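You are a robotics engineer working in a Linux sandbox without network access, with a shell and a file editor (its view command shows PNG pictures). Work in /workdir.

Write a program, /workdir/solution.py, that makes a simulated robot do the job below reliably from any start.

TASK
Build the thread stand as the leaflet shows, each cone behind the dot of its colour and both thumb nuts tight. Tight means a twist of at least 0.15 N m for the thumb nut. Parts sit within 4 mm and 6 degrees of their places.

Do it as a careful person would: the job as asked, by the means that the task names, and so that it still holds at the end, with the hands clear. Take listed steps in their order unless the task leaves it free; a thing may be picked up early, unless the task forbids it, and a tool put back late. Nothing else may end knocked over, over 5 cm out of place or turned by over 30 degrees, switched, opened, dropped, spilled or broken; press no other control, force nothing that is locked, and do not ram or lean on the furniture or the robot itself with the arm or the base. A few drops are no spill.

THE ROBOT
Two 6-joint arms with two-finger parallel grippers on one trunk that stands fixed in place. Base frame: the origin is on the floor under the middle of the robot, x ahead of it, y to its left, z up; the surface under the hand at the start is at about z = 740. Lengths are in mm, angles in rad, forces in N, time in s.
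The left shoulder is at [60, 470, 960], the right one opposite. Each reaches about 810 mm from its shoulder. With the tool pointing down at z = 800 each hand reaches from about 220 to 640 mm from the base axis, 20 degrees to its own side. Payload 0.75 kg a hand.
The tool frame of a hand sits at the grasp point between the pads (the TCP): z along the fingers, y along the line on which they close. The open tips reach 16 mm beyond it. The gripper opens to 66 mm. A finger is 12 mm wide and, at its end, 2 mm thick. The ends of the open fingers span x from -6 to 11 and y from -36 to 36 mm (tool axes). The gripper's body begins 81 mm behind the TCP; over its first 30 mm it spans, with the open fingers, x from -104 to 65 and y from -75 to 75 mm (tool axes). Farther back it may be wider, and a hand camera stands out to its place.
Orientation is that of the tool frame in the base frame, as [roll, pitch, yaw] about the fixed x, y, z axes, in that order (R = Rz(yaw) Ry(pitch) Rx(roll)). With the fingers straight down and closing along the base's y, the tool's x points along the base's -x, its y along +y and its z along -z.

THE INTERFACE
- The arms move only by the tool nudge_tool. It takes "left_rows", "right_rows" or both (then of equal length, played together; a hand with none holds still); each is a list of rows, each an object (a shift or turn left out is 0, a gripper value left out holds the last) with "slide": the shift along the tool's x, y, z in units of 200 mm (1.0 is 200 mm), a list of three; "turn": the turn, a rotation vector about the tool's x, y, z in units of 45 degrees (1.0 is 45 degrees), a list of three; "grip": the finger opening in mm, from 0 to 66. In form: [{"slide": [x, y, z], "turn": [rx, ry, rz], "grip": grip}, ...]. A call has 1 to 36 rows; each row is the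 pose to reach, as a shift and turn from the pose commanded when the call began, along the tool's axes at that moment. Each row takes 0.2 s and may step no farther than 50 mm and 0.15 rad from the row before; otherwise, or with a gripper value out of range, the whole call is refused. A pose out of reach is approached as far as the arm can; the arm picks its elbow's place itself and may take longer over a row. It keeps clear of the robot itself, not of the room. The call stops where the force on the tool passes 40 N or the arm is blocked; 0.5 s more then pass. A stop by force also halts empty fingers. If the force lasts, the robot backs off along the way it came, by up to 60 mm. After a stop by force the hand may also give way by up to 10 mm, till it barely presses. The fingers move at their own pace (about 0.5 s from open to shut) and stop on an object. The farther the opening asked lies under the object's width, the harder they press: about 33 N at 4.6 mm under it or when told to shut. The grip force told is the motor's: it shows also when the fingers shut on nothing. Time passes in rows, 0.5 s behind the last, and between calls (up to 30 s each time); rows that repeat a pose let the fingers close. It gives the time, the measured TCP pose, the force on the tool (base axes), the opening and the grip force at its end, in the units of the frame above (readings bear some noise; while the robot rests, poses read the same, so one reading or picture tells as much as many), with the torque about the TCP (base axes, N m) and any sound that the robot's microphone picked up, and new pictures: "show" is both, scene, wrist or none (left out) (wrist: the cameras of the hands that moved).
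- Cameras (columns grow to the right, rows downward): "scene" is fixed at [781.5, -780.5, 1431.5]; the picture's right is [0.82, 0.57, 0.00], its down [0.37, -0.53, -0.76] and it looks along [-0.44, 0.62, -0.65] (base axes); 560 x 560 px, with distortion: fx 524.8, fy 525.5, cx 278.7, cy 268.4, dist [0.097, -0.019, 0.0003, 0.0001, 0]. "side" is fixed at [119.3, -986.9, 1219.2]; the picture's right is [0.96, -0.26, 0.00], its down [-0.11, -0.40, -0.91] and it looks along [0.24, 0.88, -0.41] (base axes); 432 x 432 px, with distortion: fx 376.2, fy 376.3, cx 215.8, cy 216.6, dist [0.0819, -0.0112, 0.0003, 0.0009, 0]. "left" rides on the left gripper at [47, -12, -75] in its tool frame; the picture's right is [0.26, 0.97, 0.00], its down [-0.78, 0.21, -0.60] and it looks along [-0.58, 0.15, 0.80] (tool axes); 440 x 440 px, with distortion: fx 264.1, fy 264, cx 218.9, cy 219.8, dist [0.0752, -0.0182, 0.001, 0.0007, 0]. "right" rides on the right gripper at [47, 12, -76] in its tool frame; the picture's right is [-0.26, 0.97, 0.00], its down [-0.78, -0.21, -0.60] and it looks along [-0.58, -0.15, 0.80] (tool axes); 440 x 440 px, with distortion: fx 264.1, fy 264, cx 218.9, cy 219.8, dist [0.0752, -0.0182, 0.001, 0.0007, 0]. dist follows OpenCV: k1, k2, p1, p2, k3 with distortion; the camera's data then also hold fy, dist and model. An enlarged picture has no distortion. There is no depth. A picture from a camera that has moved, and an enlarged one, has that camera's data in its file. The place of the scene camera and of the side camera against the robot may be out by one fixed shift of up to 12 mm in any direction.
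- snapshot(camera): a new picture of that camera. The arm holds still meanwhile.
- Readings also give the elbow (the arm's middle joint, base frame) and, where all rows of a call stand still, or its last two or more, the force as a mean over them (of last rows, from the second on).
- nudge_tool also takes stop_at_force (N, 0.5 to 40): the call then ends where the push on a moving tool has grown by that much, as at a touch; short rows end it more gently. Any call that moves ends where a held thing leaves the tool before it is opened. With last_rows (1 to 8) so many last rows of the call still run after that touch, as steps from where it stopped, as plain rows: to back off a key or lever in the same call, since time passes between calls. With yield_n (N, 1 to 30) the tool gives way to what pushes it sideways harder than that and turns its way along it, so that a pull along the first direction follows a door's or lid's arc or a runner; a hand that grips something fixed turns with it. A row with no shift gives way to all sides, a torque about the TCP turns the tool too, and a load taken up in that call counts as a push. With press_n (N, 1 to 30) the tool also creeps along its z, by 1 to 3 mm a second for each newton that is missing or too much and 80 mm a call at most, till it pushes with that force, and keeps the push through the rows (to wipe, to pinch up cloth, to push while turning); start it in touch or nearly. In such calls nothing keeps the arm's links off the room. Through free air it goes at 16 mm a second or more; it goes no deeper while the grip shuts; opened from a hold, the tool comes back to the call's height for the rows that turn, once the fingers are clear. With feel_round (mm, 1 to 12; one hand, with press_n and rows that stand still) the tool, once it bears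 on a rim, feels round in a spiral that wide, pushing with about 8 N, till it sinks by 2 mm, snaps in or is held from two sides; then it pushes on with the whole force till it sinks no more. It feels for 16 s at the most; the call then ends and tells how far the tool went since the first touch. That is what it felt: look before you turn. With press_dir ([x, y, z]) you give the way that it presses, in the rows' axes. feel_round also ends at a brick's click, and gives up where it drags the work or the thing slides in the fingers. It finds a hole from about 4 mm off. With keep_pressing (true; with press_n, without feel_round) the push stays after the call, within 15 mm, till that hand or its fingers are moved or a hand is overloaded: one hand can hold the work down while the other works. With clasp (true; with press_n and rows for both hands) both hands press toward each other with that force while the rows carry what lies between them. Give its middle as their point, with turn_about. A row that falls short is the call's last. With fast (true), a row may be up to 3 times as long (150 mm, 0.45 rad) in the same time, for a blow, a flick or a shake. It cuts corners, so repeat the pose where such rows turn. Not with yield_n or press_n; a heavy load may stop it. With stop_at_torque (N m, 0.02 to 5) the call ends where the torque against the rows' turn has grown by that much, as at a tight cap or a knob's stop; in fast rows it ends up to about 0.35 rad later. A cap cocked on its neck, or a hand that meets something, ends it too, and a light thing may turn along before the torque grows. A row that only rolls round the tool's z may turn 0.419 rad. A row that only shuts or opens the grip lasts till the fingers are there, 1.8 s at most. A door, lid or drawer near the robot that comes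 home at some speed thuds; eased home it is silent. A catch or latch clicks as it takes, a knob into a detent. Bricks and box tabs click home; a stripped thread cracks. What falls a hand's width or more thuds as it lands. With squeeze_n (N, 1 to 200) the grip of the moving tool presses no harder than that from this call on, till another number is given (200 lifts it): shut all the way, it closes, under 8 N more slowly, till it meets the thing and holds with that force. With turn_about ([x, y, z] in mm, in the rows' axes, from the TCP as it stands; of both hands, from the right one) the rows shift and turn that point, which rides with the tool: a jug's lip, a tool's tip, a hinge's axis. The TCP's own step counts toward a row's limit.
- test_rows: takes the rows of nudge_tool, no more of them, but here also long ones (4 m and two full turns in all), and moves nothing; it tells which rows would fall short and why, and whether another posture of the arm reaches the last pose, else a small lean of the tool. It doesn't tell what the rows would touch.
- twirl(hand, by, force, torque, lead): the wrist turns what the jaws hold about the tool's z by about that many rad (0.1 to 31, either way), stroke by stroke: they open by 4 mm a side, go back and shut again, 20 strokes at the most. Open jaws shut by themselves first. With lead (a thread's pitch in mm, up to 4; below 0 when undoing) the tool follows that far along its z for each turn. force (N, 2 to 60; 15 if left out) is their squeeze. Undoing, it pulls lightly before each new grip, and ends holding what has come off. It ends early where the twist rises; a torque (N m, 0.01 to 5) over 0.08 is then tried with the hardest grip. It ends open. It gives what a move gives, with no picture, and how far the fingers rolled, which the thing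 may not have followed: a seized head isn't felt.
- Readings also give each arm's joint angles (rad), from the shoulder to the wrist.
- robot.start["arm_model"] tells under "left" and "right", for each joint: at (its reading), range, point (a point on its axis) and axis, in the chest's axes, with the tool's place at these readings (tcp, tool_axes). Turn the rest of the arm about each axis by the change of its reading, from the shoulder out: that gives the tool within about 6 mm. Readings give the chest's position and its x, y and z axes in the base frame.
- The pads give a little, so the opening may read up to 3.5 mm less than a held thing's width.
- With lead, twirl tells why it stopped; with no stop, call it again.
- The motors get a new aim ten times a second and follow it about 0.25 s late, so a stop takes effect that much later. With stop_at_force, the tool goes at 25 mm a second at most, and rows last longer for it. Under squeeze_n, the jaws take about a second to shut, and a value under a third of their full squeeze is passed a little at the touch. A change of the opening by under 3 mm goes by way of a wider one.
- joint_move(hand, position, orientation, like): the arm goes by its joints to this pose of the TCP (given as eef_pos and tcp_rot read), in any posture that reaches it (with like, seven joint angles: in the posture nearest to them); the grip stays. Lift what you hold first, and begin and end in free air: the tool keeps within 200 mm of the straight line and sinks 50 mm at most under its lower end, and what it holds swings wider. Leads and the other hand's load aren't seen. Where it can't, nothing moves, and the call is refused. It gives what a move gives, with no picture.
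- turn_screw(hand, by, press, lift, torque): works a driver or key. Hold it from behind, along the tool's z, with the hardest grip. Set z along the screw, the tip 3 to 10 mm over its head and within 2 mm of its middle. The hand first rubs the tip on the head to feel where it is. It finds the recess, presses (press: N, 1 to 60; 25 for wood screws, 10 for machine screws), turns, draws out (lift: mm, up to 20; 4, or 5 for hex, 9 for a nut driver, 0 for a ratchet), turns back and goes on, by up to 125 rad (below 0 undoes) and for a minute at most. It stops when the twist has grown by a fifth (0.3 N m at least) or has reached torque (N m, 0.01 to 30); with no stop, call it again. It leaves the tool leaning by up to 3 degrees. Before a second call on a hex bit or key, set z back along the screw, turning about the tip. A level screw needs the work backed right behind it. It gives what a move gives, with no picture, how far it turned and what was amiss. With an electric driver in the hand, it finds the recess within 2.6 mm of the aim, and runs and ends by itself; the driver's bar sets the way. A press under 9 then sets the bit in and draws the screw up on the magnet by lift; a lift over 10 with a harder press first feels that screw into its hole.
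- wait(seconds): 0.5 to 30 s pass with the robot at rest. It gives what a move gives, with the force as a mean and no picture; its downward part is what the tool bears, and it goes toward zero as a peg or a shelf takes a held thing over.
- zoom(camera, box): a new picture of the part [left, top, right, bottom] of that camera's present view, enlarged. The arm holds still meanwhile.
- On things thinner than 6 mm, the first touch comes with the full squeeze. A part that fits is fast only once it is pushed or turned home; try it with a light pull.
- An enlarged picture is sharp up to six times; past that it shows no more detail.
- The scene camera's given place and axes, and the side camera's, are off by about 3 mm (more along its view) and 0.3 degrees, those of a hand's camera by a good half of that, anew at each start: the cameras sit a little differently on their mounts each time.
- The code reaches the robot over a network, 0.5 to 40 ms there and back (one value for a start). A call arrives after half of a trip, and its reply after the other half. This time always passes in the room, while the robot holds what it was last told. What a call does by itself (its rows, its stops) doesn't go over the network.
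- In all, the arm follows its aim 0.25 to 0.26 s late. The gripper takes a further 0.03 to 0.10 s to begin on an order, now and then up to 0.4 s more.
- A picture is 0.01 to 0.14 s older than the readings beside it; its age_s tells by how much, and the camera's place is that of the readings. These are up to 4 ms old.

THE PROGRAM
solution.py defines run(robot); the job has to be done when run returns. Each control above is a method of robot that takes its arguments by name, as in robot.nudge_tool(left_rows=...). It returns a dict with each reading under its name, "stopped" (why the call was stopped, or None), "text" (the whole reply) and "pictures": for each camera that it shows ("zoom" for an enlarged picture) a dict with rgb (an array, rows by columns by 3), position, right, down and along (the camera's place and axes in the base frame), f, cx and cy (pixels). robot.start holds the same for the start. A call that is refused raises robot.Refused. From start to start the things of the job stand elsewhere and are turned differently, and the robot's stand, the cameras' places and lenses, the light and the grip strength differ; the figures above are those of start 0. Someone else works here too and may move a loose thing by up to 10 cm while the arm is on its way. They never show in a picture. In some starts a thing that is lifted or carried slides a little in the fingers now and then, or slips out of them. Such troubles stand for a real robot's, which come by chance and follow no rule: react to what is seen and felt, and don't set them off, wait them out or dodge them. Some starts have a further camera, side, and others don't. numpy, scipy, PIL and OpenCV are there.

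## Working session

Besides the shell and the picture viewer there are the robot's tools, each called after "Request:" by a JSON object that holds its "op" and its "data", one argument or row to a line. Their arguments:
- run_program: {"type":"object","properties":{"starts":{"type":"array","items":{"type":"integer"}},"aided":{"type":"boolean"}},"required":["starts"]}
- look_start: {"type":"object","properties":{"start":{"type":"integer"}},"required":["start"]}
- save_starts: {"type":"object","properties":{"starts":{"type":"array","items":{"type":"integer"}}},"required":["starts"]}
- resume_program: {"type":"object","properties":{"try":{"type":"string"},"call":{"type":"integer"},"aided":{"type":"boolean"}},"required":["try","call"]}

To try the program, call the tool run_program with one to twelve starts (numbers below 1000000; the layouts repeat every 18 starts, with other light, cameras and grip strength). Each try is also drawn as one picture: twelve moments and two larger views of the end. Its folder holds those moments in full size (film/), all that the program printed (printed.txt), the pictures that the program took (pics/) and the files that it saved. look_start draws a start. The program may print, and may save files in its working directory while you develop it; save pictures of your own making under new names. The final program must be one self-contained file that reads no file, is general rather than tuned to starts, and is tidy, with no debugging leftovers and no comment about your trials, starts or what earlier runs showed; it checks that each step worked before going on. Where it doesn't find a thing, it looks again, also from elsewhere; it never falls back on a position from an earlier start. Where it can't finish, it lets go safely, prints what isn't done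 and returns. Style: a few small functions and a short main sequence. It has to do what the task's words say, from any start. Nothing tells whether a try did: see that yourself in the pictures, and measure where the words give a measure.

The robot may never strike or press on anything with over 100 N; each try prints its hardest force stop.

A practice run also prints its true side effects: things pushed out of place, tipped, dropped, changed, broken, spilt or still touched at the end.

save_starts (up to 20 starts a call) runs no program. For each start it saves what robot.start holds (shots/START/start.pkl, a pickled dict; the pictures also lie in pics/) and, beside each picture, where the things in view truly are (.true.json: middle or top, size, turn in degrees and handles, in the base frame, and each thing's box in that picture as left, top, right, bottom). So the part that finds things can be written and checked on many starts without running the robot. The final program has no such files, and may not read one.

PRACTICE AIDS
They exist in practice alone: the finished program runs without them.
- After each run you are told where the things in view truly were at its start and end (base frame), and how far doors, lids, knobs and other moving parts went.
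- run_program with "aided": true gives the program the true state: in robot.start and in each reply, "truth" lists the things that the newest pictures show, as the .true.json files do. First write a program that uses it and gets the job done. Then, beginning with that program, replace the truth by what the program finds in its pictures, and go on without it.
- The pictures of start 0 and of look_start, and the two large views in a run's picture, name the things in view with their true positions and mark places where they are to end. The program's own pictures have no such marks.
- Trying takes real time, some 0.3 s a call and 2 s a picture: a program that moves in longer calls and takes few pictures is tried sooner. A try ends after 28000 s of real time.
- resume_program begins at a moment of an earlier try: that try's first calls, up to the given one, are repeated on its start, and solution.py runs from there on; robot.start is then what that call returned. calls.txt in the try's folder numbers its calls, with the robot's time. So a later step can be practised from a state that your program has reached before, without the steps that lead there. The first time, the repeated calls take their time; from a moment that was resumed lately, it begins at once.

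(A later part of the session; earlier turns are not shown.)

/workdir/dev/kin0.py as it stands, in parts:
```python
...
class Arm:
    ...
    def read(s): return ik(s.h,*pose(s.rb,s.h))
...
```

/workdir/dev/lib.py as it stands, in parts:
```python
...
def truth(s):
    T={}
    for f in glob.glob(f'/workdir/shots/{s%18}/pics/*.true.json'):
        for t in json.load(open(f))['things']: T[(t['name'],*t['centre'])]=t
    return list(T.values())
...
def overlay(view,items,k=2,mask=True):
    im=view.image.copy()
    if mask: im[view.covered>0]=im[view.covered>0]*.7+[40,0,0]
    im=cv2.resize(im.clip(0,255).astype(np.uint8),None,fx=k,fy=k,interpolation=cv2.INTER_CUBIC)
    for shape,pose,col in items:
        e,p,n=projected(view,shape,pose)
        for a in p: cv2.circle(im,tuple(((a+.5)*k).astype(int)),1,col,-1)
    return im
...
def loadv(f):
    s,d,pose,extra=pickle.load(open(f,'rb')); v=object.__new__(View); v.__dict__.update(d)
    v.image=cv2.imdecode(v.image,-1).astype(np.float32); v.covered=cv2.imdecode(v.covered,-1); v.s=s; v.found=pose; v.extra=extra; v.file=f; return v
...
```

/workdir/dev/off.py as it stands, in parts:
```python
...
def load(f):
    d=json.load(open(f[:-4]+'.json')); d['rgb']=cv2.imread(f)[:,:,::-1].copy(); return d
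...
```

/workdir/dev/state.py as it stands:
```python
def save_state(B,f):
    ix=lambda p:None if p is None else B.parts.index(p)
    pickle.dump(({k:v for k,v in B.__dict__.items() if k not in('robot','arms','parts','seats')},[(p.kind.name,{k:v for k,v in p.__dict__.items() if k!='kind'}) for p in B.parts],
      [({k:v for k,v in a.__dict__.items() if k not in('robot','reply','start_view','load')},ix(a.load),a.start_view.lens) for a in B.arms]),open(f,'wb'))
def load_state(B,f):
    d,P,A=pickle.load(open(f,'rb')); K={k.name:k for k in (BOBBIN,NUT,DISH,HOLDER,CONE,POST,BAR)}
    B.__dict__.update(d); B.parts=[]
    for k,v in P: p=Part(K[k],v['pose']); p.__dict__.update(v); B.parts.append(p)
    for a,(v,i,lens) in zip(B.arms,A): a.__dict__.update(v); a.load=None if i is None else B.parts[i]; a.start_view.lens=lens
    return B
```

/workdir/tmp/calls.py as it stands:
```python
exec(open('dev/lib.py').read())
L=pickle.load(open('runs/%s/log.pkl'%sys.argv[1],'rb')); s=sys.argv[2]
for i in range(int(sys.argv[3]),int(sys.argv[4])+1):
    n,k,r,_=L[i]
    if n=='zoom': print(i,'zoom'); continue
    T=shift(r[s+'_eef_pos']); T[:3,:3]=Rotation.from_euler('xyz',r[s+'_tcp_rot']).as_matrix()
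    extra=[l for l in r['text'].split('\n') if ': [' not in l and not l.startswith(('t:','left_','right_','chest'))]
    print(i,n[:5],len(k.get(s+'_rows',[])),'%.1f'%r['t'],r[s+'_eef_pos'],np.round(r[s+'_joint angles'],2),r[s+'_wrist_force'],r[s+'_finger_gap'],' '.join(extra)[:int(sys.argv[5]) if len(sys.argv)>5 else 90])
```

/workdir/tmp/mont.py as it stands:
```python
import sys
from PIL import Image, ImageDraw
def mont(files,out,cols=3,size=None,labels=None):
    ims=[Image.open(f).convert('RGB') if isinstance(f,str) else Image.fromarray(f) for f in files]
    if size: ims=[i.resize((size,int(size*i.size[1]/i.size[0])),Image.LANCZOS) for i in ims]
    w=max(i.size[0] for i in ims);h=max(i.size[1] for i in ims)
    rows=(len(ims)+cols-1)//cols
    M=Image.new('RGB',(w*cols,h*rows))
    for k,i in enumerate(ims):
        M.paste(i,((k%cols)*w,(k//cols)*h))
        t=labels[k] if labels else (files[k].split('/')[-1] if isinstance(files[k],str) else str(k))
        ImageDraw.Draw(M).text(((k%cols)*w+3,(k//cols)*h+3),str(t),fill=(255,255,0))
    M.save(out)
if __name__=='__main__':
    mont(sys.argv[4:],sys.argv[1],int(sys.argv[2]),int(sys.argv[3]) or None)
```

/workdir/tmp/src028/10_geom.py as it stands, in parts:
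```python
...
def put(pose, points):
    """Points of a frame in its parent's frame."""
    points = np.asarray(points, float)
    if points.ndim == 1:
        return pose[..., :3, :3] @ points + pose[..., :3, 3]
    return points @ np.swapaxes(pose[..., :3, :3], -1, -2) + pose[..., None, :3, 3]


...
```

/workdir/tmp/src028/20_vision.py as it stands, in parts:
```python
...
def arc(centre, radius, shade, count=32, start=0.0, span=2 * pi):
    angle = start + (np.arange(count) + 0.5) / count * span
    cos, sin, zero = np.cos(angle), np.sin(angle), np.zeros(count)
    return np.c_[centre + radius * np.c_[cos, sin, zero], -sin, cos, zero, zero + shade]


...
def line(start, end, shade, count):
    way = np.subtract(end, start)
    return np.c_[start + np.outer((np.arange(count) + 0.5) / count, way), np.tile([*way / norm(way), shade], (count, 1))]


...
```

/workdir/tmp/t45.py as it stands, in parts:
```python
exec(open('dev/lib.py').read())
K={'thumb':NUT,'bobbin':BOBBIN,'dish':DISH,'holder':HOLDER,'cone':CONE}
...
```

Request:
{"op": "run_program", "data": {
  "starts": [3,5,72,73,78,80,81,82,84,85,87,88]
}}

```text
start 3: the program ran to its end; ended at 862 s after 1017 calls; force stops 1, the hardest at 40 N; side effects: stand post is still touched; picture: runs/028_start3/film.png
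truly, at the start (base frame, mm): thread stand base middle [445.0, 44.0, 790.0], turned -91.0 degrees; cone dish middle [302.0, -323.0, 755.0], turned -90.0 degrees; cone holder middle [298.0, 344.0, 766.0], turned -88.0 degrees; yellow overlock cone middle [533.0, 452.0, 802.0], turned -91.0 degrees; cone dish middle [302.0, -213.0, 755.0], turned -90.0 degrees; cone holder middle [294.0, 453.0, 766.0], turned -88.0 degrees; green overlock cone middle [538.0, 353.0, 802.0], turned -88.0 degrees; cone dish middle [399.0, -323.0, 755.0], turned -90.0 degrees; cone holder middle [372.0, 313.0, 766.0], turned 110.0 degrees; red overlock cone middle [445.0, 460.0, 802.0], turned -88.0 degrees; cone dish middle [388.0, -220.0, 755.0], turned 5.0 degrees; cone holder middle [362.0, 437.0, 766.0], turned 140.0 degrees; blue overlock cone middle [450.0, 350.0, 802.0], turned -88.0 degrees; thread guide bar middle [261.0, 72.0, 764.0], turned -96.0 degrees; square post middle [528.0, -218.0, 856.0], turned -90.0 degrees; square post middle [528.0, -318.0, 856.0], turned -90.0 degrees
truly, at the end (base frame, mm): thread stand base middle [445.0, 44.0, 790.0], turned -91.0 degrees; cone dish middle [455.0, -65.0, 765.0], turned -71.0 degrees; cone holder middle [456.0, 8.0, 794.0], turned -54.0 degrees; yellow overlock cone middle [459.0, 154.0, 815.0], turned -124.0 degrees; cone dish middle [457.0, 80.0, 765.0], turned -65.0 degrees; cone holder middle [458.0, 154.0, 794.0], turned -121.0 degrees; green overlock cone middle [456.0, 78.0, 815.0], turned -129.0 degrees; cone dish middle [456.0, 8.0, 765.0], turned 99.0 degrees; cone holder middle [455.0, -65.0, 794.0], turned -68.0 degrees; red overlock cone middle [457.0, 7.0, 815.0], turned -131.0 degrees; cone dish middle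 [457.0, 153.0, 765.0], turned 34.0 degrees; cone holder middle [457.0, 80.0, 794.0], turned 112.0 degrees; blue overlock cone middle [457.0, -64.0, 815.0], turned 25.0 degrees; thread guide bar middle [261.0, 72.0, 764.0], turned -96.0 degrees; square post middle [228.0, -97.0, 805.0], turned 0.0 degrees; square post middle [538.0, -298.0, 856.0], turned -87.0 degrees
Stopped: the fingers missed the post. Not done: post, post, guide bar, thumb nut, thumb nut.

start 5: the program ran to its end; ended at 727 s after 954 calls; force stops 1, the hardest at 40 N; side effects: none; picture: runs/028_start5/film.png
truly, at the start (base frame, mm): thread stand base middle [462.0, 57.0, 790.0], turned -87.0 degrees; cone dish middle [302.0, -323.0, 755.0], turned -90.0 degrees; cone holder middle [362.0, 543.0, 760.0], turned 80.0 degrees; yellow overlock cone middle [528.0, 443.0, 802.0], turned -90.0 degrees; cone dish middle [369.0, -447.0, 749.0], turned 75.0 degrees; cone holder middle [288.0, 443.0, 766.0], turned -90.0 degrees; green overlock cone middle [528.0, 333.0, 802.0], turned -90.0 degrees; cone dish middle [702.0, -265.0, 749.0], turned 26.0 degrees; cone holder middle [329.0, 336.0, 766.0], turned -84.0 degrees; red overlock cone middle [440.0, 443.0, 802.0], turned -90.0 degrees; cone dish middle [470.0, -337.0, 755.0], turned 2.0 degrees; cone holder middle [360.0, 443.0, 766.0], turned -90.0 degrees; blue overlock cone middle [440.0, 333.0, 802.0], turned -90.0 degrees; thread guide bar middle [278.0, 49.0, 764.0], turned -97.0 degrees; square post middle [528.0, -218.0, 856.0], turned -90.0 degrees; square post middle [528.0, -318.0, 856.0], turned -90.0 degrees
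truly, at the end (base frame, mm): thread stand base middle [453.0, 52.0, 790.0], turned -90.0 degrees; cone dish middle [465.0, 16.0, 765.0], turned 136.0 degrees; cone holder middle [465.0, 161.0, 794.0], turned 37.0 degrees; yellow overlock cone middle [528.0, 443.0, 802.0], turned -90.0 degrees; cone dish middle [464.0, -57.0, 765.0], turned 112.0 degrees; cone holder middle [465.0, 89.0, 794.0], turned -128.0 degrees; green overlock cone middle [528.0, 333.0, 802.0], turned -90.0 degrees; cone dish middle [465.0, 162.0, 765.0], turned 122.0 degrees; cone holder middle [464.0, -58.0, 794.0], turned 97.0 degrees; red overlock cone middle [440.0, 443.0, 802.0], turned -90.0 degrees; cone dish middle [465.0, 88.0, 765.0], turned -74.0 degrees; cone holder middle [465.0, 15.0, 794.0], turned -130.0 degrees; blue overlock cone middle [390.0, 16.0, 779.0], turned -55.0 degrees; thread guide bar middle [278.0, 49.0, 764.0], turned -97.0 degrees; square post middle [528.0, -218.0, 856.0], turned -90.0 degrees; square post middle [528.0, -318.0, 856.0], turned -90.0 degrees
Stopped: the cone is out of reach. Not done: cone, cone, cone, cone, post, post, guide bar, thumb nut, thumb nut.

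start 72: the program ran to its end; ended at 909 s after 857 calls; force stops 0; side effects: none; picture: runs/028_start72/film.png
truly, at the start (base frame, mm): thread stand base middle [381.0, 11.0, 790.0], turned -102.0 degrees; cone dish middle [489.0, -505.0, 749.0], turned 79.0 degrees; cone holder middle [248.0, 303.0, 766.0], turned -91.0 degrees; yellow overlock cone middle [490.0, 394.0, 802.0], turned -112.0 degrees; cone dish middle [252.0, -263.0, 755.0], turned -90.0 degrees; cone holder middle [250.0, 413.0, 766.0], turned -91.0 degrees; green overlock cone middle [487.0, 298.0, 802.0], turned -91.0 degrees; cone dish middle [353.0, -284.0, 755.0], turned 41.0 degrees; cone holder middle [316.0, 272.0, 766.0], turned 66.0 degrees; red overlock cone middle [402.0, 410.0, 802.0], turned -91.0 degrees; cone dish middle [595.0, -387.0, 749.0], turned -104.0 degrees; cone holder middle [321.0, 377.0, 766.0], turned 168.0 degrees; blue overlock cone middle [399.0, 300.0, 802.0], turned -91.0 degrees; thread guide bar middle [215.0, 14.0, 764.0], turned -92.0 degrees; square post middle [478.0, -268.0, 856.0], turned -90.0 degrees; square post middle [478.0, -368.0, 856.0], turned -90.0 degrees
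truly, at the end (base frame, mm): thread stand base middle [381.0, 11.0, 790.0], turned -102.0 degrees; cone dish middle [370.0, -98.0, 765.0], turned 128.0 degrees; cone holder middle [385.0, -27.0, 794.0], turned 11.0 degrees; yellow overlock cone middle [415.0, 115.0, 815.0], turned -148.0 degrees; cone dish middle [400.0, 45.0, 765.0], turned 124.0 degrees; cone holder middle [415.0, 116.0, 794.0], turned -111.0 degrees; green overlock cone middle [399.0, 45.0, 815.0], turned -130.0 degrees; cone dish middle [415.0, 116.0, 765.0], turned 62.0 degrees; cone holder middle [370.0, -98.0, 794.0], turned -125.0 degrees; red overlock cone middle [386.0, -27.0, 815.0], turned -127.0 degrees; cone dish middle [385.0, -27.0, 765.0], turned -59.0 degrees; cone holder middle [400.0, 44.0, 794.0], turned 131.0 degrees; blue overlock cone middle [369.0, -98.0, 815.0], turned 20.0 degrees; thread guide bar middle [393.0, 9.0, 960.0], turned -102.0 degrees; square post middle [425.0, 165.0, 866.0], turned -14.0 degrees; square post middle [359.0, -148.0, 866.0], turned -14.0 degrees
The thread stand is built.

start 73: the program ran to its end; ended at 1297 s after 1430 calls; force stops 0; side effects: none; picture: runs/028_start73/film.png
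truly, at the start (base frame, mm): thread stand base middle [450.0, 66.0, 790.0], turned -103.0 degrees; cone dish middle [394.0, -446.0, 749.0], turned -61.0 degrees; cone holder middle [308.0, 316.0, 766.0], turned -101.0 degrees; yellow overlock cone middle [532.0, 462.0, 802.0], turned -19.0 degrees; cone dish middle [302.0, -213.0, 755.0], turned -90.0 degrees; cone holder middle [317.0, 424.0, 766.0], turned 102.0 degrees; green overlock cone middle [528.0, 333.0, 802.0], turned -90.0 degrees; cone dish middle [399.0, -323.0, 755.0], turned -90.0 degrees; cone holder middle [647.0, 412.0, 760.0], turned 136.0 degrees; red overlock cone middle [440.0, 443.0, 802.0], turned -90.0 degrees; cone dish middle [737.0, -328.0, 749.0], turned -102.0 degrees; cone holder middle [642.0, 333.0, 760.0], turned -110.0 degrees; blue overlock cone middle [440.0, 333.0, 802.0], turned -90.0 degrees; thread guide bar middle [257.0, 64.0, 764.0], turned -93.0 degrees; square post middle [528.0, -218.0, 856.0], turned -90.0 degrees; square post middle [528.0, -318.0, 856.0], turned -90.0 degrees
truly, at the end (base frame, mm): thread stand base middle [451.0, 66.0, 790.0], turned -103.0 degrees; cone dish middle [437.0, -43.0, 765.0], turned -18.0 degrees; cone holder middle [437.0, -44.0, 794.0], turned 82.0 degrees; yellow overlock cone middle [486.0, 170.0, 815.0], turned -61.0 degrees; cone dish middle [486.0, 170.0, 765.0], turned -52.0 degrees; cone holder middle [469.0, 99.0, 794.0], turned 65.0 degrees; green overlock cone middle [468.0, 98.0, 815.0], turned -118.0 degrees; cone dish middle [470.0, 98.0, 765.0], turned -38.0 degrees; cone holder middle [486.0, 170.0, 794.0], turned 115.0 degrees; red overlock cone middle [452.0, 29.0, 815.0], turned -138.0 degrees; cone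 dish middle [453.0, 28.0, 765.0], turned 114.0 degrees; cone holder middle [453.0, 28.0, 794.0], turned -36.0 degrees; blue overlock cone middle [436.0, -43.0, 815.0], turned -134.0 degrees; thread guide bar middle [461.0, 65.0, 960.0], turned -103.0 degrees; square post middle [497.0, 219.0, 866.0], turned -13.0 degrees; square post middle [426.0, -93.0, 866.0], turned -15.0 degrees
The thread stand is built.

start 78: the program ran to its end; ended at 1042 s after 1033 calls; force stops 0; side effects: none; picture: runs/028_start78/film.png
truly, at the start (base frame, mm): thread stand base middle [459.0, 60.0, 790.0], turned -90.0 degrees; cone dish middle [302.0, -323.0, 755.0], turned -90.0 degrees; cone holder middle [289.0, 341.0, 766.0], turned -87.0 degrees; yellow overlock cone middle [524.0, 463.0, 802.0], turned -87.0 degrees; cone dish middle [302.0, -213.0, 755.0], turned -90.0 degrees; cone holder middle [376.0, 549.0, 760.0], turned -149.0 degrees; green overlock cone middle [529.0, 353.0, 802.0], turned -87.0 degrees; cone dish middle [450.0, -305.0, 755.0], turned -121.0 degrees; cone holder middle [316.0, 414.0, 766.0], turned -81.0 degrees; red overlock cone middle [441.0, 433.0, 802.0], turned -164.0 degrees; cone dish middle [399.0, -213.0, 755.0], turned -90.0 degrees; cone holder middle [651.0, 348.0, 760.0], turned -175.0 degrees; blue overlock cone middle [441.0, 349.0, 802.0], turned -87.0 degrees; thread guide bar middle [250.0, 79.0, 764.0], turned -88.0 degrees; square post middle [528.0, -218.0, 856.0], turned -90.0 degrees; square post middle [528.0, -318.0, 856.0], turned -90.0 degrees
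truly, at the end (base frame, mm): thread stand base middle [455.0, 59.0, 790.0], turned -92.0 degrees; cone dish middle [463.0, -51.0, 765.0], turned 166.0 degrees; cone holder middle [464.0, -50.0, 794.0], turned 51.0 degrees; yellow overlock cone middle [468.0, 169.0, 815.0], turned -119.0 degrees; cone dish middle [467.0, 95.0, 765.0], turned -67.0 degrees; cone holder middle [469.0, 169.0, 794.0], turned 126.0 degrees; green overlock cone middle [468.0, 94.0, 815.0], turned -112.0 degrees; cone dish middle [465.0, 22.0, 765.0], turned 47.0 degrees; cone holder middle [467.0, 95.0, 794.0], turned -115.0 degrees; red overlock cone middle [466.0, 21.0, 815.0], turned 155.0 degrees; cone dish middle [469.0, 168.0, 765.0], turned -28.0 degrees; cone holder middle [465.0, 22.0, 794.0], turned 156.0 degrees; blue overlock cone middle [464.0, -50.0, 815.0], turned 21.0 degrees; thread guide bar middle [466.0, 59.0, 960.0], turned -92.0 degrees; square post middle [470.0, 219.0, 866.0], turned -4.0 degrees; square post middle [462.0, -101.0, 866.0], turned -94.0 degrees
The thread stand is built.

start 80: the program ran to its end; ended at 1062 s after 979 calls; force stops 0; side effects: none; picture: runs/028_start80/film.png
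truly, at the start (base frame, mm): thread stand base middle [470.0, 2.0, 790.0], turned -95.0 degrees; cone dish middle [352.0, -373.0, 755.0], turned -90.0 degrees; cone holder middle [345.0, 283.0, 766.0], turned -89.0 degrees; yellow overlock cone middle [584.0, 396.0, 802.0], turned -89.0 degrees; cone dish middle [454.0, -254.0, 755.0], turned -62.0 degrees; cone holder middle [695.0, 263.0, 760.0], turned -77.0 degrees; green overlock cone middle [585.0, 286.0, 802.0], turned -89.0 degrees; cone dish middle [783.0, -420.0, 749.0], turned 156.0 degrees; cone holder middle [417.0, 283.0, 766.0], turned -89.0 degrees; red overlock cone middle [479.0, 417.0, 802.0], turned 65.0 degrees; cone dish middle [470.0, -357.0, 755.0], turned 109.0 degrees; cone holder middle [394.0, 424.0, 766.0], turned -46.0 degrees; blue overlock cone middle [497.0, 285.0, 802.0], turned -89.0 degrees; thread guide bar middle [324.0, -1.0, 764.0], turned -84.0 degrees; square post middle [578.0, -268.0, 856.0], turned -90.0 degrees; square post middle [578.0, -368.0, 856.0], turned -90.0 degrees
truly, at the end (base frame, mm): thread stand base middle [470.0, 2.0, 790.0], turned -95.0 degrees; cone dish middle [478.0, -35.0, 765.0], turned -69.0 degrees; cone holder middle [477.0, -36.0, 794.0], turned 106.0 degrees; yellow overlock cone middle [490.0, 110.0, 815.0], turned -114.0 degrees; cone dish middle [492.0, 109.0, 765.0], turned 37.0 degrees; cone holder middle [484.0, 37.0, 794.0], turned -66.0 degrees; green overlock cone middle [484.0, 37.0, 815.0], turned 24.0 degrees; cone dish middle [471.0, -108.0, 765.0], turned -90.0 degrees; cone holder middle [471.0, -108.0, 794.0], turned -117.0 degrees; red overlock cone middle [476.0, -36.0, 815.0], turned 175.0 degrees; cone dish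 middle [485.0, 37.0, 765.0], turned -144.0 degrees; cone holder middle [491.0, 110.0, 794.0], turned -104.0 degrees; blue overlock cone middle [471.0, -107.0, 815.0], turned 133.0 degrees; thread guide bar middle [482.0, 1.0, 960.0], turned -96.0 degrees; square post middle [497.0, 160.0, 866.0], turned -8.0 degrees; square post middle [466.0, -159.0, 866.0], turned -97.0 degrees
The thread stand is built.

start 81: the program ran to its end; ended at 1210 s after 1339 calls; force stops 0; side effects: none; picture: runs/028_start81/film.png
truly, at the start (base frame, mm): thread stand base middle [375.0, 3.0, 790.0], turned 99.0 degrees; cone dish middle [316.0, -381.0, 755.0], turned -42.0 degrees; cone holder middle [238.0, 283.0, 766.0], turned -90.0 degrees; yellow overlock cone middle [478.0, 393.0, 802.0], turned -90.0 degrees; cone dish middle [252.0, -263.0, 755.0], turned -90.0 degrees; cone holder middle [316.0, 395.0, 766.0], turned -177.0 degrees; green overlock cone middle [478.0, 283.0, 802.0], turned -90.0 degrees; cone dish middle [609.0, -438.0, 749.0], turned 112.0 degrees; cone holder middle [400.0, 486.0, 760.0], turned -112.0 degrees; red overlock cone middle [390.0, 393.0, 802.0], turned -90.0 degrees; cone dish middle [349.0, -263.0, 755.0], turned -90.0 degrees; cone holder middle [576.0, 364.0, 760.0], turned -175.0 degrees; blue overlock cone middle [390.0, 283.0, 802.0], turned -90.0 degrees; thread guide bar middle [229.0, 20.0, 764.0], turned -87.0 degrees; square post middle [478.0, -268.0, 856.0], turned -90.0 degrees; square post middle [478.0, -368.0, 856.0], turned -90.0 degrees
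truly, at the end (base frame, mm): thread stand base middle [375.0, 3.0, 790.0], turned 99.0 degrees; cone dish middle [370.0, -35.0, 765.0], turned -8.0 degrees; cone holder middle [382.0, -107.0, 794.0], turned 48.0 degrees; yellow overlock cone middle [383.0, -108.0, 815.0], turned 21.0 degrees; cone dish middle [347.0, 109.0, 765.0], turned 133.0 degrees; cone holder middle [371.0, -35.0, 794.0], turned 106.0 degrees; green overlock cone middle [371.0, -34.0, 815.0], turned -115.0 degrees; cone dish middle [382.0, -107.0, 765.0], turned 173.0 degrees; cone holder middle [347.0, 109.0, 794.0], turned 156.0 degrees; red overlock cone middle [357.0, 38.0, 815.0], turned -127.0 degrees; cone dish middle [359.0, 38.0, 765.0], turned -60.0 degrees; cone holder middle [359.0, 38.0, 794.0], turned 151.0 degrees; blue overlock cone middle [348.0, 107.0, 815.0], turned -112.0 degrees; thread guide bar middle [363.0, 2.0, 960.0], turned -81.0 degrees; square post middle [338.0, 159.0, 866.0], turned -81.0 degrees; square post middle [390.0, -156.0, 866.0], turned -83.0 degrees
The thread stand is built.

start 82: the program ran to its end; ended at 1004 s after 935 calls; force stops 0; side effects: none; picture: runs/028_start82/film.png
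truly, at the start (base frame, mm): thread stand base middle [459.0, 110.0, 790.0], turned -90.0 degrees; cone dish middle [302.0, -273.0, 755.0], turned -90.0 degrees; cone holder middle [327.0, 356.0, 766.0], turned 142.0 degrees; yellow overlock cone middle [521.0, 486.0, 802.0], turned -89.0 degrees; cone dish middle [424.0, -412.0, 749.0], turned -39.0 degrees; cone holder middle [281.0, 483.0, 766.0], turned -89.0 degrees; green overlock cone middle [530.0, 361.0, 802.0], turned -156.0 degrees; cone dish middle [399.0, -273.0, 755.0], turned -90.0 degrees; cone holder middle [430.0, 602.0, 760.0], turned 145.0 degrees; red overlock cone middle [433.0, 485.0, 802.0], turned -89.0 degrees; cone dish middle [400.0, -139.0, 755.0], turned -74.0 degrees; cone holder middle [360.0, 448.0, 766.0], turned 41.0 degrees; blue overlock cone middle [435.0, 375.0, 802.0], turned -89.0 degrees; thread guide bar middle [278.0, 107.0, 764.0], turned -94.0 degrees; square post middle [528.0, -168.0, 856.0], turned -90.0 degrees; square post middle [528.0, -268.0, 856.0], turned -90.0 degrees
truly, at the end (base frame, mm): thread stand base middle [437.0, 90.0, 790.0], turned -97.0 degrees; cone dish middle [445.0, 52.0, 765.0], turned -39.0 degrees; cone holder middle [436.0, -20.0, 794.0], turned 121.0 degrees; yellow overlock cone middle [460.0, 197.0, 815.0], turned -123.0 degrees; cone dish middle [436.0, -21.0, 765.0], turned 25.0 degrees; cone holder middle [453.0, 124.0, 794.0], turned -148.0 degrees; green overlock cone middle [453.0, 124.0, 815.0], turned -178.0 degrees; cone dish middle [452.0, 125.0, 765.0], turned -125.0 degrees; cone holder middle [461.0, 197.0, 794.0], turned 91.0 degrees; red overlock cone middle [445.0, 51.0, 815.0], turned -139.0 degrees; cone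 dish middle [461.0, 197.0, 765.0], turned -122.0 degrees; cone holder middle [445.0, 52.0, 794.0], turned -44.0 degrees; blue overlock cone middle [437.0, -20.0, 815.0], turned 23.0 degrees; thread guide bar middle [449.0, 88.0, 960.0], turned -96.0 degrees; square post middle [467.0, 248.0, 866.0], turned -9.0 degrees; square post middle [430.0, -70.0, 866.0], turned -9.0 degrees
The thread stand is built.

start 84: the program ran to its end; ended at 1059 s after 1036 calls; force stops 0; side effects: none; picture: runs/028_start84/film.png
truly, at the start (base frame, mm): thread stand base middle [431.0, 76.0, 790.0], turned -90.0 degrees; cone dish middle [363.0, -462.0, 749.0], turned -111.0 degrees; cone holder middle [294.0, 352.0, 766.0], turned -92.0 degrees; yellow overlock cone middle [537.0, 431.0, 802.0], turned -150.0 degrees; cone dish middle [302.0, -213.0, 755.0], turned -90.0 degrees; cone holder middle [297.0, 462.0, 766.0], turned -92.0 degrees; green overlock cone middle [534.0, 344.0, 802.0], turned -92.0 degrees; cone dish middle [321.0, -333.0, 755.0], turned -164.0 degrees; cone holder middle [366.0, 350.0, 766.0], turned -92.0 degrees; red overlock cone middle [449.0, 457.0, 802.0], turned -92.0 degrees; cone dish middle [423.0, -315.0, 755.0], turned -61.0 degrees; cone holder middle [369.0, 460.0, 766.0], turned -92.0 degrees; blue overlock cone middle [446.0, 347.0, 802.0], turned -92.0 degrees; thread guide bar middle [263.0, 82.0, 764.0], turned -97.0 degrees; square post middle [528.0, -218.0, 856.0], turned -90.0 degrees; square post middle [528.0, -318.0, 856.0], turned -90.0 degrees
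truly, at the end (base frame, mm): thread stand base middle [431.0, 76.0, 790.0], turned -90.0 degrees; cone dish middle [441.0, -34.0, 765.0], turned -69.0 degrees; cone holder middle [442.0, 39.0, 794.0], turned -111.0 degrees; yellow overlock cone middle [444.0, 186.0, 815.0], turned 175.0 degrees; cone dish middle [443.0, 185.0, 765.0], turned -48.0 degrees; cone holder middle [443.0, 185.0, 794.0], turned -126.0 degrees; green overlock cone middle [440.0, 112.0, 815.0], turned -119.0 degrees; cone dish middle [441.0, 39.0, 765.0], turned 54.0 degrees; cone holder middle [441.0, -34.0, 794.0], turned -158.0 degrees; red overlock cone middle [443.0, 38.0, 815.0], turned -133.0 degrees; cone dish middle [442.0, 111.0, 765.0], turned -18.0 degrees; cone holder middle [441.0, 112.0, 794.0], turned -157.0 degrees; blue overlock cone middle [442.0, -35.0, 815.0], turned -140.0 degrees; thread guide bar middle [441.0, 77.0, 960.0], turned -91.0 degrees; square post middle [443.0, 235.0, 866.0], turned -1.0 degrees; square post middle [440.0, -84.0, 866.0], turned -93.0 degrees
The thread stand is built.

start 85: the program ran to its end; ended at 940 s after 940 calls; force stops 0; side effects: none; picture: runs/028_start85/film.png
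truly, at the start (base frame, mm): thread stand base middle [388.0, 68.0, 790.0], turned -91.0 degrees; cone dish middle [331.0, -442.0, 749.0], turned -140.0 degrees; cone holder middle [238.0, 333.0, 766.0], turned -90.0 degrees; yellow overlock cone middle [478.0, 443.0, 802.0], turned -90.0 degrees; cone dish middle [252.0, -213.0, 755.0], turned -90.0 degrees; cone holder middle [308.0, 329.0, 766.0], turned -171.0 degrees; green overlock cone middle [486.0, 350.0, 802.0], turned 1.0 degrees; cone dish middle [317.0, -306.0, 755.0], turned -70.0 degrees; cone holder middle [570.0, 450.0, 760.0], turned 105.0 degrees; red overlock cone middle [387.0, 470.0, 802.0], turned 134.0 degrees; cone dish middle [645.0, -197.0, 749.0], turned 118.0 degrees; cone holder middle [318.0, 592.0, 760.0], turned 6.0 degrees; blue overlock cone middle [390.0, 333.0, 802.0], turned -90.0 degrees; thread guide bar middle [282.0, 53.0, 764.0], turned -91.0 degrees; square post middle [478.0, -218.0, 856.0], turned -90.0 degrees; square post middle [478.0, -318.0, 856.0], turned -90.0 degrees
truly, at the end (base frame, mm): thread stand base middle [388.0, 68.0, 790.0], turned -91.0 degrees; cone dish middle [397.0, -42.0, 765.0], turned -81.0 degrees; yellow overlock cone middle [401.0, 178.0, 815.0], turned -132.0 degrees; cone dish middle [401.0, 177.0, 765.0], turned 132.0 degrees; cone holder middle [397.0, -41.0, 794.0], turned 126.0 degrees; green overlock cone middle [400.0, 104.0, 815.0], turned -30.0 degrees; cone dish middle [398.0, 31.0, 765.0], turned -51.0 degrees; cone holder middle [399.0, 104.0, 794.0], turned 67.0 degrees; red overlock cone middle [399.0, 32.0, 815.0], turned 97.0 degrees; cone dish middle [400.0, 104.0, 765.0], turned 160.0 degrees; cone holder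 middle [401.0, 177.0, 794.0], turned -8.0 degrees; blue overlock cone middle [396.0, -40.0, 815.0], turned 102.0 degrees; thread guide bar middle [399.0, 67.0, 960.0], turned -91.0 degrees; square post middle [401.0, 228.0, 866.0], turned -4.0 degrees; square post middle [396.0, -93.0, 866.0], turned -2.0 degrees; thumb nut middle [401.0, 228.0, 971.0], turned 63.0 degrees
The thread stand is built.

start 87: the program ran to its end; ended at 613 s after 688 calls; force stops 0; side effects: none; picture: runs/028_start87/film.png
truly, at the start (base frame, mm): thread stand base middle [408.0, 108.0, 790.0], turned 84.0 degrees; cone dish middle [423.0, -426.0, 749.0], turned 15.0 degrees; cone holder middle [240.0, 379.0, 766.0], turned -90.0 degrees; yellow overlock cone middle [480.0, 487.0, 802.0], turned -90.0 degrees; cone dish middle [308.0, -260.0, 755.0], turned 95.0 degrees; cone holder middle [240.0, 489.0, 766.0], turned -90.0 degrees; green overlock cone middle [478.0, 396.0, 802.0], turned 132.0 degrees; cone dish middle [627.0, -207.0, 749.0], turned -72.0 degrees; cone holder middle [312.0, 378.0, 766.0], turned -90.0 degrees; red overlock cone middle [392.0, 488.0, 802.0], turned -90.0 degrees; cone dish middle [353.0, -142.0, 755.0], turned 21.0 degrees; cone holder middle [312.0, 488.0, 766.0], turned -90.0 degrees; blue overlock cone middle [392.0, 378.0, 802.0], turned -90.0 degrees; thread guide bar middle [235.0, 109.0, 764.0], turned -97.0 degrees; square post middle [478.0, -168.0, 856.0], turned -90.0 degrees; square post middle [478.0, -268.0, 856.0], turned -90.0 degrees
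truly, at the end (base frame, mm): thread stand base middle [408.0, 108.0, 790.0], turned 84.0 degrees; cone dish middle [385.0, 1.0, 765.0], turned 60.0 degrees; cone holder middle [393.0, 73.0, 794.0], turned -118.0 degrees; yellow overlock cone middle [386.0, -1.0, 815.0], turned -126.0 degrees; cone dish middle [401.0, 145.0, 765.0], turned 134.0 degrees; cone holder middle [408.0, 218.0, 794.0], turned -133.0 degrees; green overlock cone middle [394.0, 74.0, 815.0], turned 96.0 degrees; cone dish middle [393.0, 72.0, 765.0], turned -84.0 degrees; cone holder middle [385.0, 0.0, 794.0], turned -98.0 degrees; red overlock cone middle [400.0, 145.0, 815.0], turned -138.0 degrees; cone dish middle [408.0, 218.0, 765.0], turned -105.0 degrees; cone holder middle [400.0, 146.0, 794.0], turned -148.0 degrees; blue overlock cone middle [408.0, 220.0, 815.0], turned -109.0 degrees; thread guide bar middle [215.0, 108.0, 760.0], turned -82.0 degrees; square post middle [306.0, -344.0, 775.0], turned -53.0 degrees; square post middle [221.0, -351.0, 861.0], turned -129.0 degrees
Stopped: the post is not in the fingers as it should be. Not done: post, post, guide bar, thumb nut, thumb nut.

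start 88: the program ran to its end; ended at 882 s after 797 calls; force stops 0; side effects: none; picture: runs/028_start88/film.png
truly, at the start (base frame, mm): thread stand base middle [411.0, 8.0, 790.0], turned -93.0 degrees; cone dish middle [398.0, -529.0, 749.0], turned 167.0 degrees; cone holder middle [318.0, 338.0, 766.0], turned 63.0 degrees; yellow overlock cone middle [478.0, 368.0, 802.0], turned 87.0 degrees; cone dish middle [252.0, -263.0, 755.0], turned -90.0 degrees; cone holder middle [263.0, 528.0, 760.0], turned 103.0 degrees; green overlock cone middle [489.0, 271.0, 802.0], turned -89.0 degrees; cone dish middle [349.0, -373.0, 755.0], turned -90.0 degrees; cone holder middle [389.0, 492.0, 760.0], turned 145.0 degrees; red overlock cone middle [400.0, 380.0, 802.0], turned -89.0 degrees; cone dish middle [349.0, -263.0, 755.0], turned -90.0 degrees; cone holder middle [586.0, 392.0, 760.0], turned -172.0 degrees; blue overlock cone middle [401.0, 270.0, 802.0], turned -89.0 degrees; thread guide bar middle [235.0, 10.0, 764.0], turned -84.0 degrees; square post middle [478.0, -268.0, 856.0], turned -90.0 degrees; square post middle [478.0, -368.0, 856.0], turned -90.0 degrees
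truly, at the end (base frame, mm): thread stand base middle [411.0, 8.0, 790.0], turned -93.0 degrees; cone dish middle [416.0, -102.0, 765.0], turned -139.0 degrees; cone holder middle [416.0, -101.0, 794.0], turned -71.0 degrees; yellow overlock cone middle [428.0, 117.0, 815.0], turned 52.0 degrees; cone dish middle [424.0, 44.0, 765.0], turned 117.0 degrees; cone holder middle [428.0, 117.0, 794.0], turned 64.0 degrees; green overlock cone middle [424.0, 45.0, 815.0], turned -109.0 degrees; cone dish middle [420.0, -29.0, 765.0], turned -52.0 degrees; cone holder middle [424.0, 44.0, 794.0], turned 95.0 degrees; red overlock cone middle [419.0, -27.0, 815.0], turned 85.0 degrees; cone dish middle [428.0, 117.0, 765.0], turned -48.0 degrees; cone holder middle [420.0, -28.0, 794.0], turned 166.0 degrees; blue overlock cone middle [415.0, -101.0, 815.0], turned 79.0 degrees; thread guide bar middle [422.0, 9.0, 960.0], turned -93.0 degrees; square post middle [430.0, 168.0, 866.0], turned -5.0 degrees; square post middle [413.0, -152.0, 866.0], turned -95.0 degrees
The thread stand is built.
```

```bash
cd /workdir; cat tmp/tr.sh; for d in runs/028_*; do echo "== $d"; grep -E "TROUBLE|FAIL|CRASH|DROP" $d/out.txt | cut -c1-170; done
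```

```text
#!/bin/bash
# tr.sh run [n context lines] [max troubles]: first troubles of each start
for d in /workdir/runs/$1*; do echo "## $(basename $d) $(grep -c TROUBLE $d/out.txt) troubles"; grep -v -e ' steer ' $d/out.txt | grep -m ${3:-1} -B ${2:-3} -e TROUBLE -e FAIL -e CRASH | sed 's/@persist>//' | cut -c1-170; done
== runs/028_start3
165 134s TROUBLE the bobbin is not where it was @persist>fit_on>fetch>pick>pick>grasp>reach_for>sight_grip
582 517s TROUBLE stopped in row 12 (left hand): the force on the tool passed its limit at 40 N (the readings are from after the stop); the commanded pose is now the measu
748 637s TROUBLE stopped in row 8 (left hand): the held thing left the tool; the commanded pose is now the measured one @persist>fit_on>sight_seat>carry>travel>follow>sen
918 774s DROP post @
934 791s TROUBLE the fingers missed the post @persist>fit_on>fetch>hand_over>grasp
947 802s TROUBLE the fingers missed the post @persist>fit_on>fetch>hand_over>grasp
962 815s TROUBLE the fingers missed the post @persist>fit_on>fetch>hand_over>grasp
970 820s TROUBLE the post has been moved @persist>fit_on>fetch>hand_over>grasp>reach_for
982 831s TROUBLE the fingers missed the post @persist>fit_on>fetch>hand_over>grasp
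982 831s FAIL the fingers missed the post
== runs/028_start5
335 325s TROUBLE stopped in row 15 (left hand): the force on the tool passed its limit at 40 N (the readings are from after the stop); the commanded pose is now the measu
555 502s DROP cone @
555 502s TROUBLE a part has slipped out of the fingers @persist>fit_on>fetch>pick>check_hold
653 540s TROUBLE the cone is out of reach @persist>fit_on>fetch
749 598s TROUBLE the cone is out of reach @persist>fit_on>fetch
845 653s TROUBLE the cone is out of reach @persist>fit_on>fetch
941 705s TROUBLE the cone is out of reach @persist>fit_on>fetch
941 705s FAIL the cone is out of reach
== runs/028_start72
== runs/028_start73
222 198s TROUBLE stopped in row 10 (left hand): the held thing left the tool; the commanded pose is now the measured one @persist>fit_on>sight_seat>carry>travel>follow>se
520 460s TROUBLE stopped in row 8 (left hand): the held thing left the tool; the commanded pose is now the measured one @persist>fit_on>sight_seat>carry>travel>follow>sen
719 617s TROUBLE stopped in row 5 (left hand): the held thing left the tool; the commanded pose is now the measured one @persist>fit_on>fetch>pick>pick>glide>follow>send
1168 1050s TROUBLE the thumb nut is not on its stud @persist>tighten>wind_back
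== runs/028_start78
272 248s TROUBLE the dish is not where it was @persist>fit_on>fetch>pick>pick>grasp>reach_for>sight_grip
== runs/028_start80
== runs/028_start81
166 136s TROUBLE the dish is not where it was @persist>fit_on>fetch>pick>pick>grasp>reach_for>sight_grip
360 296s TROUBLE stopped in row 16 (right hand): the held thing left the tool; the commanded pose is now the measured one @persist>fit_on>sight_seat>carry>travel>follow>s
836 722s TROUBLE a part has slipped out of the fingers @persist>fit_bar>lift_bar>pick>pick>check_hold
1088 969s TROUBLE the thumb nut is not on its stud @persist>tighten>wind_back
== runs/028_start82
== runs/028_start84
466 446s TROUBLE stopped in row 5 (left hand): the held thing left the tool; the commanded pose is now the measured one @persist>fit_on>fetch>pick>pick>glide>follow>send
== runs/028_start85
434 400s TROUBLE the cone is not where it was @persist>fit_on>fetch>pick>pick>grasp>reach_for>sight_grip
== runs/028_start87
423 403s TROUBLE a part has slipped out of the fingers @persist>fit_on>fetch>pick>pick>check_hold
645 574s TROUBLE the post is not in the fingers as it should be @persist>fit_on>fetch>hand_over>check_hold
651 578s TROUBLE the post is not in the fingers as it should be @persist>fit_on>fetch>hand_over>check_hold
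655 581s TROUBLE the post is not in the fingers as it should be @persist>fit_on>fetch>hand_over>check_hold
659 584s TROUBLE the post is not in the fingers as it should be @persist>fit_on>fetch>hand_over>check_hold
663 587s TROUBLE the post is not in the fingers as it should be @persist>fit_on>fetch>hand_over>check_hold
663 587s FAIL the post is not in the fingers as it should be
== runs/028_start88
```

```bash
cd /workdir && awk '/=== seat post/{f=1} f' runs/028_start87/out.txt | grep -v steer | cut -c1-170 | head -70
```

```text
628 556s === seat post [160. 11. 16.]
628 556s plan right 104.59 -75.00 189.93 7.00 [300. 60. 900.]
631 562s measure post right 0.70 38 [ 1.3 -1.1 0.1] 2.33
634 564s measure post right 0.75 46 [-12. -0.8 0.5] 2.84
636 565s measure post right 0.93 51 [ 1.1 -0.1 -0.1] 1.03
640 569s gap 11.20
641 569s measure post right 0.82 18 [8.2 1.6 2.4] 2.04
641 569s hold [-99. -0. 36.2] [55.4 0.2] 11.20
643 571s measure post right 0.81 35 [-1.2 -1.4 1.4] 7.42
643 571s hold [-99. -0. 36.2] [55.4 0.2] 11.20
645 574s measure post right 0.24 11 [-1.6 2. 2.3] 4.08
645 574s TROUBLE the post is not in the fingers as it should be @persist>fit_on>fetch>hand_over>check_hold
649 577s plan right 104.59 -75.00 189.93 7.00 [300. 60. 900.]
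651 578s measure post right 0.29 20 [15.5 17.2 15.8] 23.12
651 578s TROUBLE the post is not in the fingers as it should be @persist>fit_on>fetch>hand_over>check_hold
653 580s plan right 104.59 -75.00 189.93 7.00 [300. 60. 900.]
655 581s measure post right 0.23 17 [20.2 14.4 17.3] 11.81
655 581s TROUBLE the post is not in the fingers as it should be @persist>fit_on>fetch>hand_over>check_hold
657 583s plan right 104.59 -75.00 189.93 7.00 [300. 60. 900.]
659 584s measure post right 0.30 14 [8.6 4.2 8.1] 6.67
659 584s TROUBLE the post is not in the fingers as it should be @persist>fit_on>fetch>hand_over>check_hold
661 586s plan right 104.59 -75.00 189.93 7.00 [300. 60. 900.]
663 587s measure post right 0.40 32 [ 3.4 6.2 -2.8] 2.45
663 587s TROUBLE the post is not in the fingers as it should be @persist>fit_on>fetch>hand_over>check_hold
663 587s FAIL the post is not in the fingers as it should be
665 589s relay [ 298. -144. 746.] 0.06
668 598s measure post right 0.75 36 [ 0.3 12.5 -1. ] 3.03
668 598s hold [-99. -0. 36.2] [55.4 0.2] 11.00
681 613s END @
```

```bash
cd /workdir && R=runs/028_start87; python3 tmp/mont.py tmp/a.png 4 380 $R/m0631.jpg $R/m0634.jpg $R/m0636.jpg $R/m0641.jpg $R/m0643.jpg $R/m0645.jpg $R/t0645.jpg $R/m0651.jpg $R/m0663.jpg $R/m0668.jpg $R/t0663.jpg $R/t0681.jpg
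```

```text
(no output)
```

View /workdir/tmp/a.png

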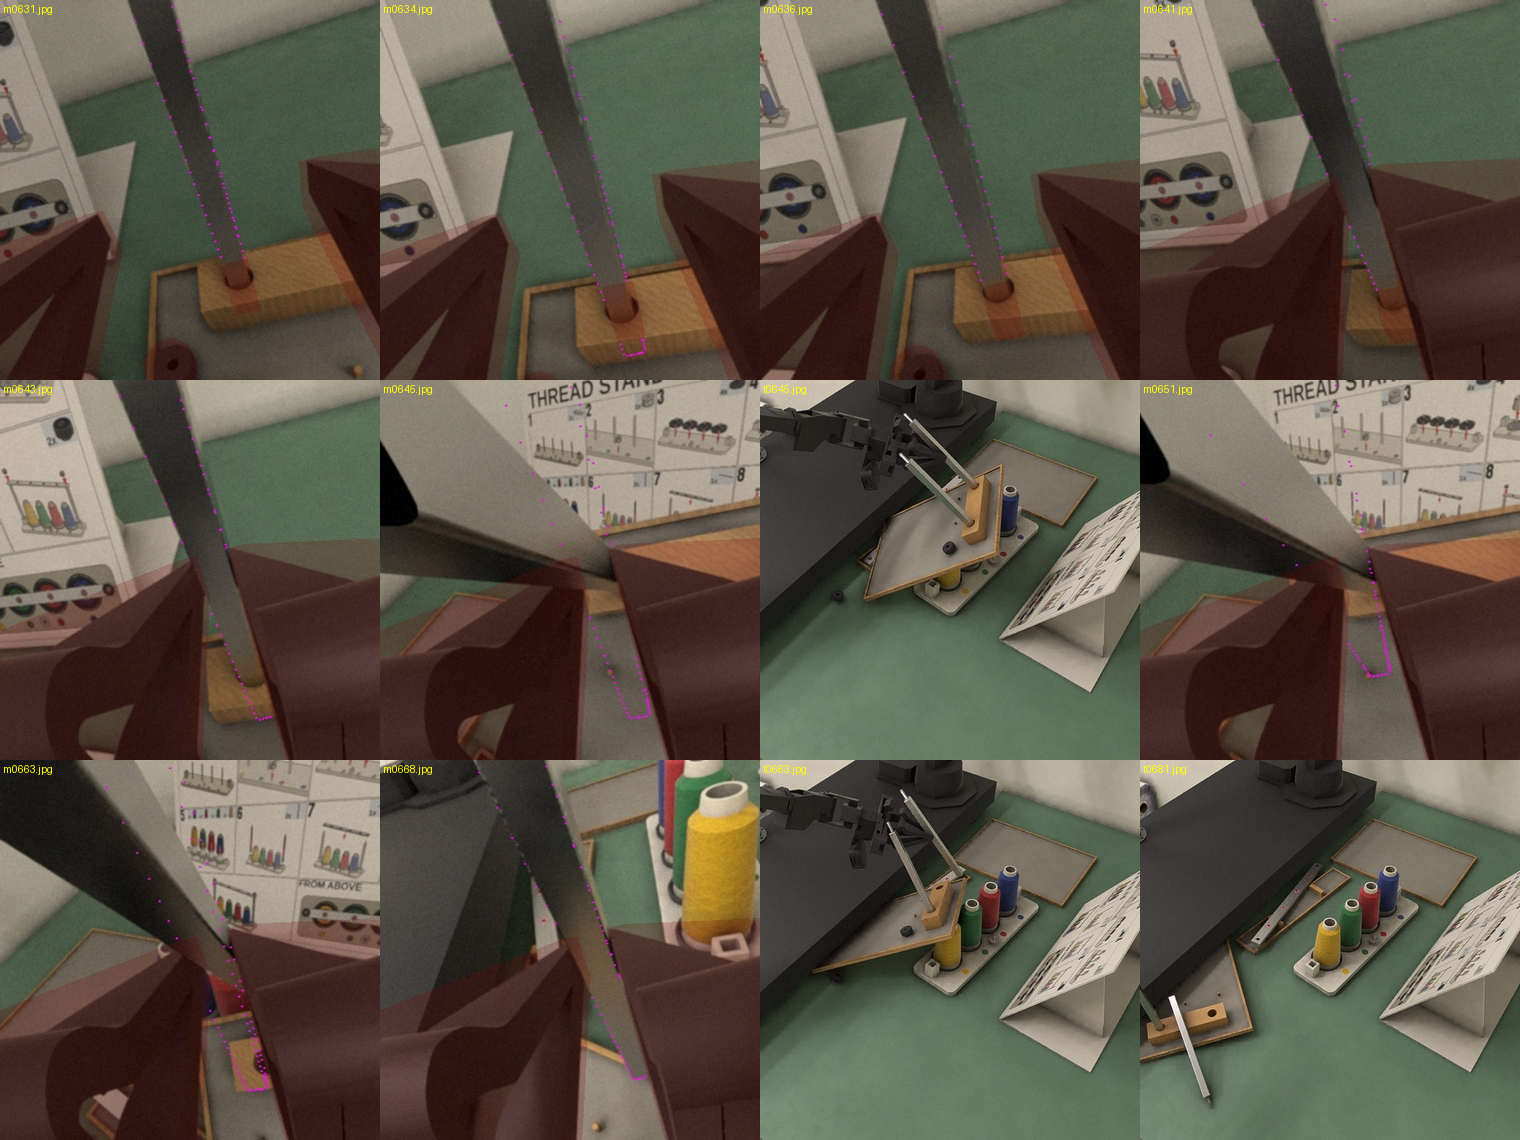

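```bash
cd /workdir && cat > tmp/t46.py <<'E'
exec(open('dev/lib.py').read())
for R in sorted(glob.glob('runs/02[68]*')):
    rows=[]
    for f in sorted(glob.glob(R+'/v*.pkl')):
        h=pickle.load(open(f,'rb'))
        if h[0].startswith('measure post right') and h[3][0][2,3]<800 and h[3][0][1,3]<-150 and abs(h[3][1][2,2])<.6: rows.append((int(f[-8:-4]),h))
    n=int(R.split('start')[1]); T=[t['centre'] for t in truth(n) if 'post' in t['name']]
    s=''
    for c,h in rows:
        start,tool,base,held,spread,rise=h[3]; t=np.array(min(T,key=lambda t:abs(t[1]-tool[1,3])))
        if not held: s+=' m%s%s'%(np.round(put(h[2],[0,0,102])[:2]-t[:2]).astype(int),np.round(np.degrees(h[2][:2,2])).astype(int))
        else: s+=' T%s%.0f,%.0f'%(np.round(put(tool,[0,0,10])[:2]-t[:2]).astype(int),np.degrees(tool[2,1]),np.degrees(np.arcsin(tool[2,2])))+(' |' if start[2,3]>770 else '')
    print(R[9:],s.replace('[ ','[').replace('  ',' '))
E
python3 tmp/t46.py | cut -c1-250
```

```text
start45  m[11 -3][0 0] m[3 -4][1 0] m[11 -3][0 0] m[9 -4][0 0] T[9 -3]0,-15 T[10 -4]0,-16 |
start47  m[8 -4][-3 -1] m[5 -4][-2 0] T[5 -4]-0,-13 T[4 -2]-0,-13 |
start48  m[2 2][2 0] m[-2 1][5 0] T[-1 2]1,-20 T[0 2]0,-20 |
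start49  m[-1 -3][1 1] m[1 -3][-1 0] T[0 -3]1,-14 T[0 -2]-0,-14 |
start51 
start54 
start55  m[2 1][-1 0] m[3 1][1 0] T[3 1]0,-15 T[3 1]0,-15 |
start59  m[5 0][0 1] m[3 0][-1 1] T[4 1]0,-14 T[5 2]0,-15 |
start60  m[7 7][0 0] m[4 6][1 0] T[5 7]1,-16 T[5 6]1,-16 |
start62 
start64  m[1 1][0 0] m[-3 0][-1 0] T[-3 1]-0,-14 T[-4 -1]-0,-14 |
start70  m[-4 0][-1 -1] m[-7 -1][-2 0] T[-6 0]-0,-13 T[-3 1]-1,-13 |
start3  m[1 10][0 0] m[-3 9][0 0] T[-2 9]-0,-16 T[0 9]-1,-15 | T[0 8]-0,-15 |
start5 
start72  m[9 4][-1 0] m[5 3][0 0] T[5 4]1,-15 T[6 5]1,-15 |
start73  m[2 3][1 0] m[-6 1][1 0] m[1 3][1 0] m[2 2][1 0] T[3 3]-0,-16 T[1 3]-0,-16 |
start78  m[7 6][1 0] m[1 5][5 1] T[2 5]1,-20 T[2 5]0,-20 |
start80  m[5 -4][2 0] m[-3 -5][-1 0] m[-6 -5][-2 0] T[-6 -5]0,-13 T[-7 -6]0,-14 |
start81  m[12 -4][0 0] m[5 -4][2 1] T[6 -4]0,-18 T[8 -4]0,-18 |
start82  m[-1 1][-1 0] m[-4 0][-1 0] T[-3 1]0,-14 T[-3 0]-0,-13 |
start84  m[-7 -1][0 0] m[-3 0][1 0] T[-3 0]0,-16 T[-1 0]0,-15 |
start85  m[-3 -3][-3 0] m[5 -1][-2 0] m[4 -2][1 1] T[4 -2]1,-16 T[5 -1]1,-16 |
start87  m[8 1][2 0] m[-3 0][3 0] m[-5 -1][1 0] T[-5 0]0,-16 T[-7 -3]-1,-17 |
start88  m[-7 -1][-1 0] m[-12 -3][-2 0] T[-12 -3]-0,-13 T[-11 -3]-0,-13 |
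```

```bash
cd /workdir && cat > tmp/t47.py <<'E'
exec(open('dev/lib.py').read())
def rack(eye,r=9.5,z=30):
    return np.vstack([arc((0,0,z),r,-1,32),line((-22,-18,z),(22,-18,z),0,20),line((22,18,z),(-22,18,z),0,20)])
ims=[]
for R,cs in (('028_start87',(631,636,641,643)),):
    for c in cs:
        v=loadv(f'runs/{R}/v{c:04d}.pkl'); v.covered[:]=0; v.image=255*(v.image/255)**.7
        ims.append(overlay(v,[(rack,v.extra[0] if c==631 else v.found,(0,255,0))],3)[620:1320,500:1200])
mont(ims,'tmp/a.png',2)
E
python3 tmp/t47.py; python3 tmp/calls.py 028_start87 right 637 644
```

```text
637 nudge 1 566.4 [442.6, -168.9, 867.9] [ 0.98  0.54  0.    2.13 -2.08  1.03 -0.44] [2.1, 4.7, -8.8] 22.8 
638 nudge 3 567.5 [468.0, -169.1, 856.1] [ 0.9   0.6   0.    2.1  -2.25  1.02 -0.37] [-4.1, -4.6, 4.7] 22.8 
639 nudge 2 568.5 [469.5, -169.3, 858.7] [ 0.9   0.6   0.    2.09 -2.24  1.02 -0.38] [-0.8, -0.2, -7.4] 22.8 
640 nudge 1 569.4 [469.6, -168.9, 859.0] [ 0.9   0.6   0.    2.09 -2.24  1.02 -0.38] [0.2, 2.1, -2.2] 11.2 
641 zoom
642 nudge 5 571.0 [467.8, -172.8, 894.9] [ 0.9   0.47  0.    2.12 -2.18  0.95 -0.46] [4.4, 6.0, -13.9] 11.2 
643 zoom
644 nudge 11 573.9 [325.9, 42.1, 1027.8] [ 1.37  0.41  0.    1.66 -1.72  0.92 -1.09] [7.5, 1.2, 11.7] 11.4 
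```

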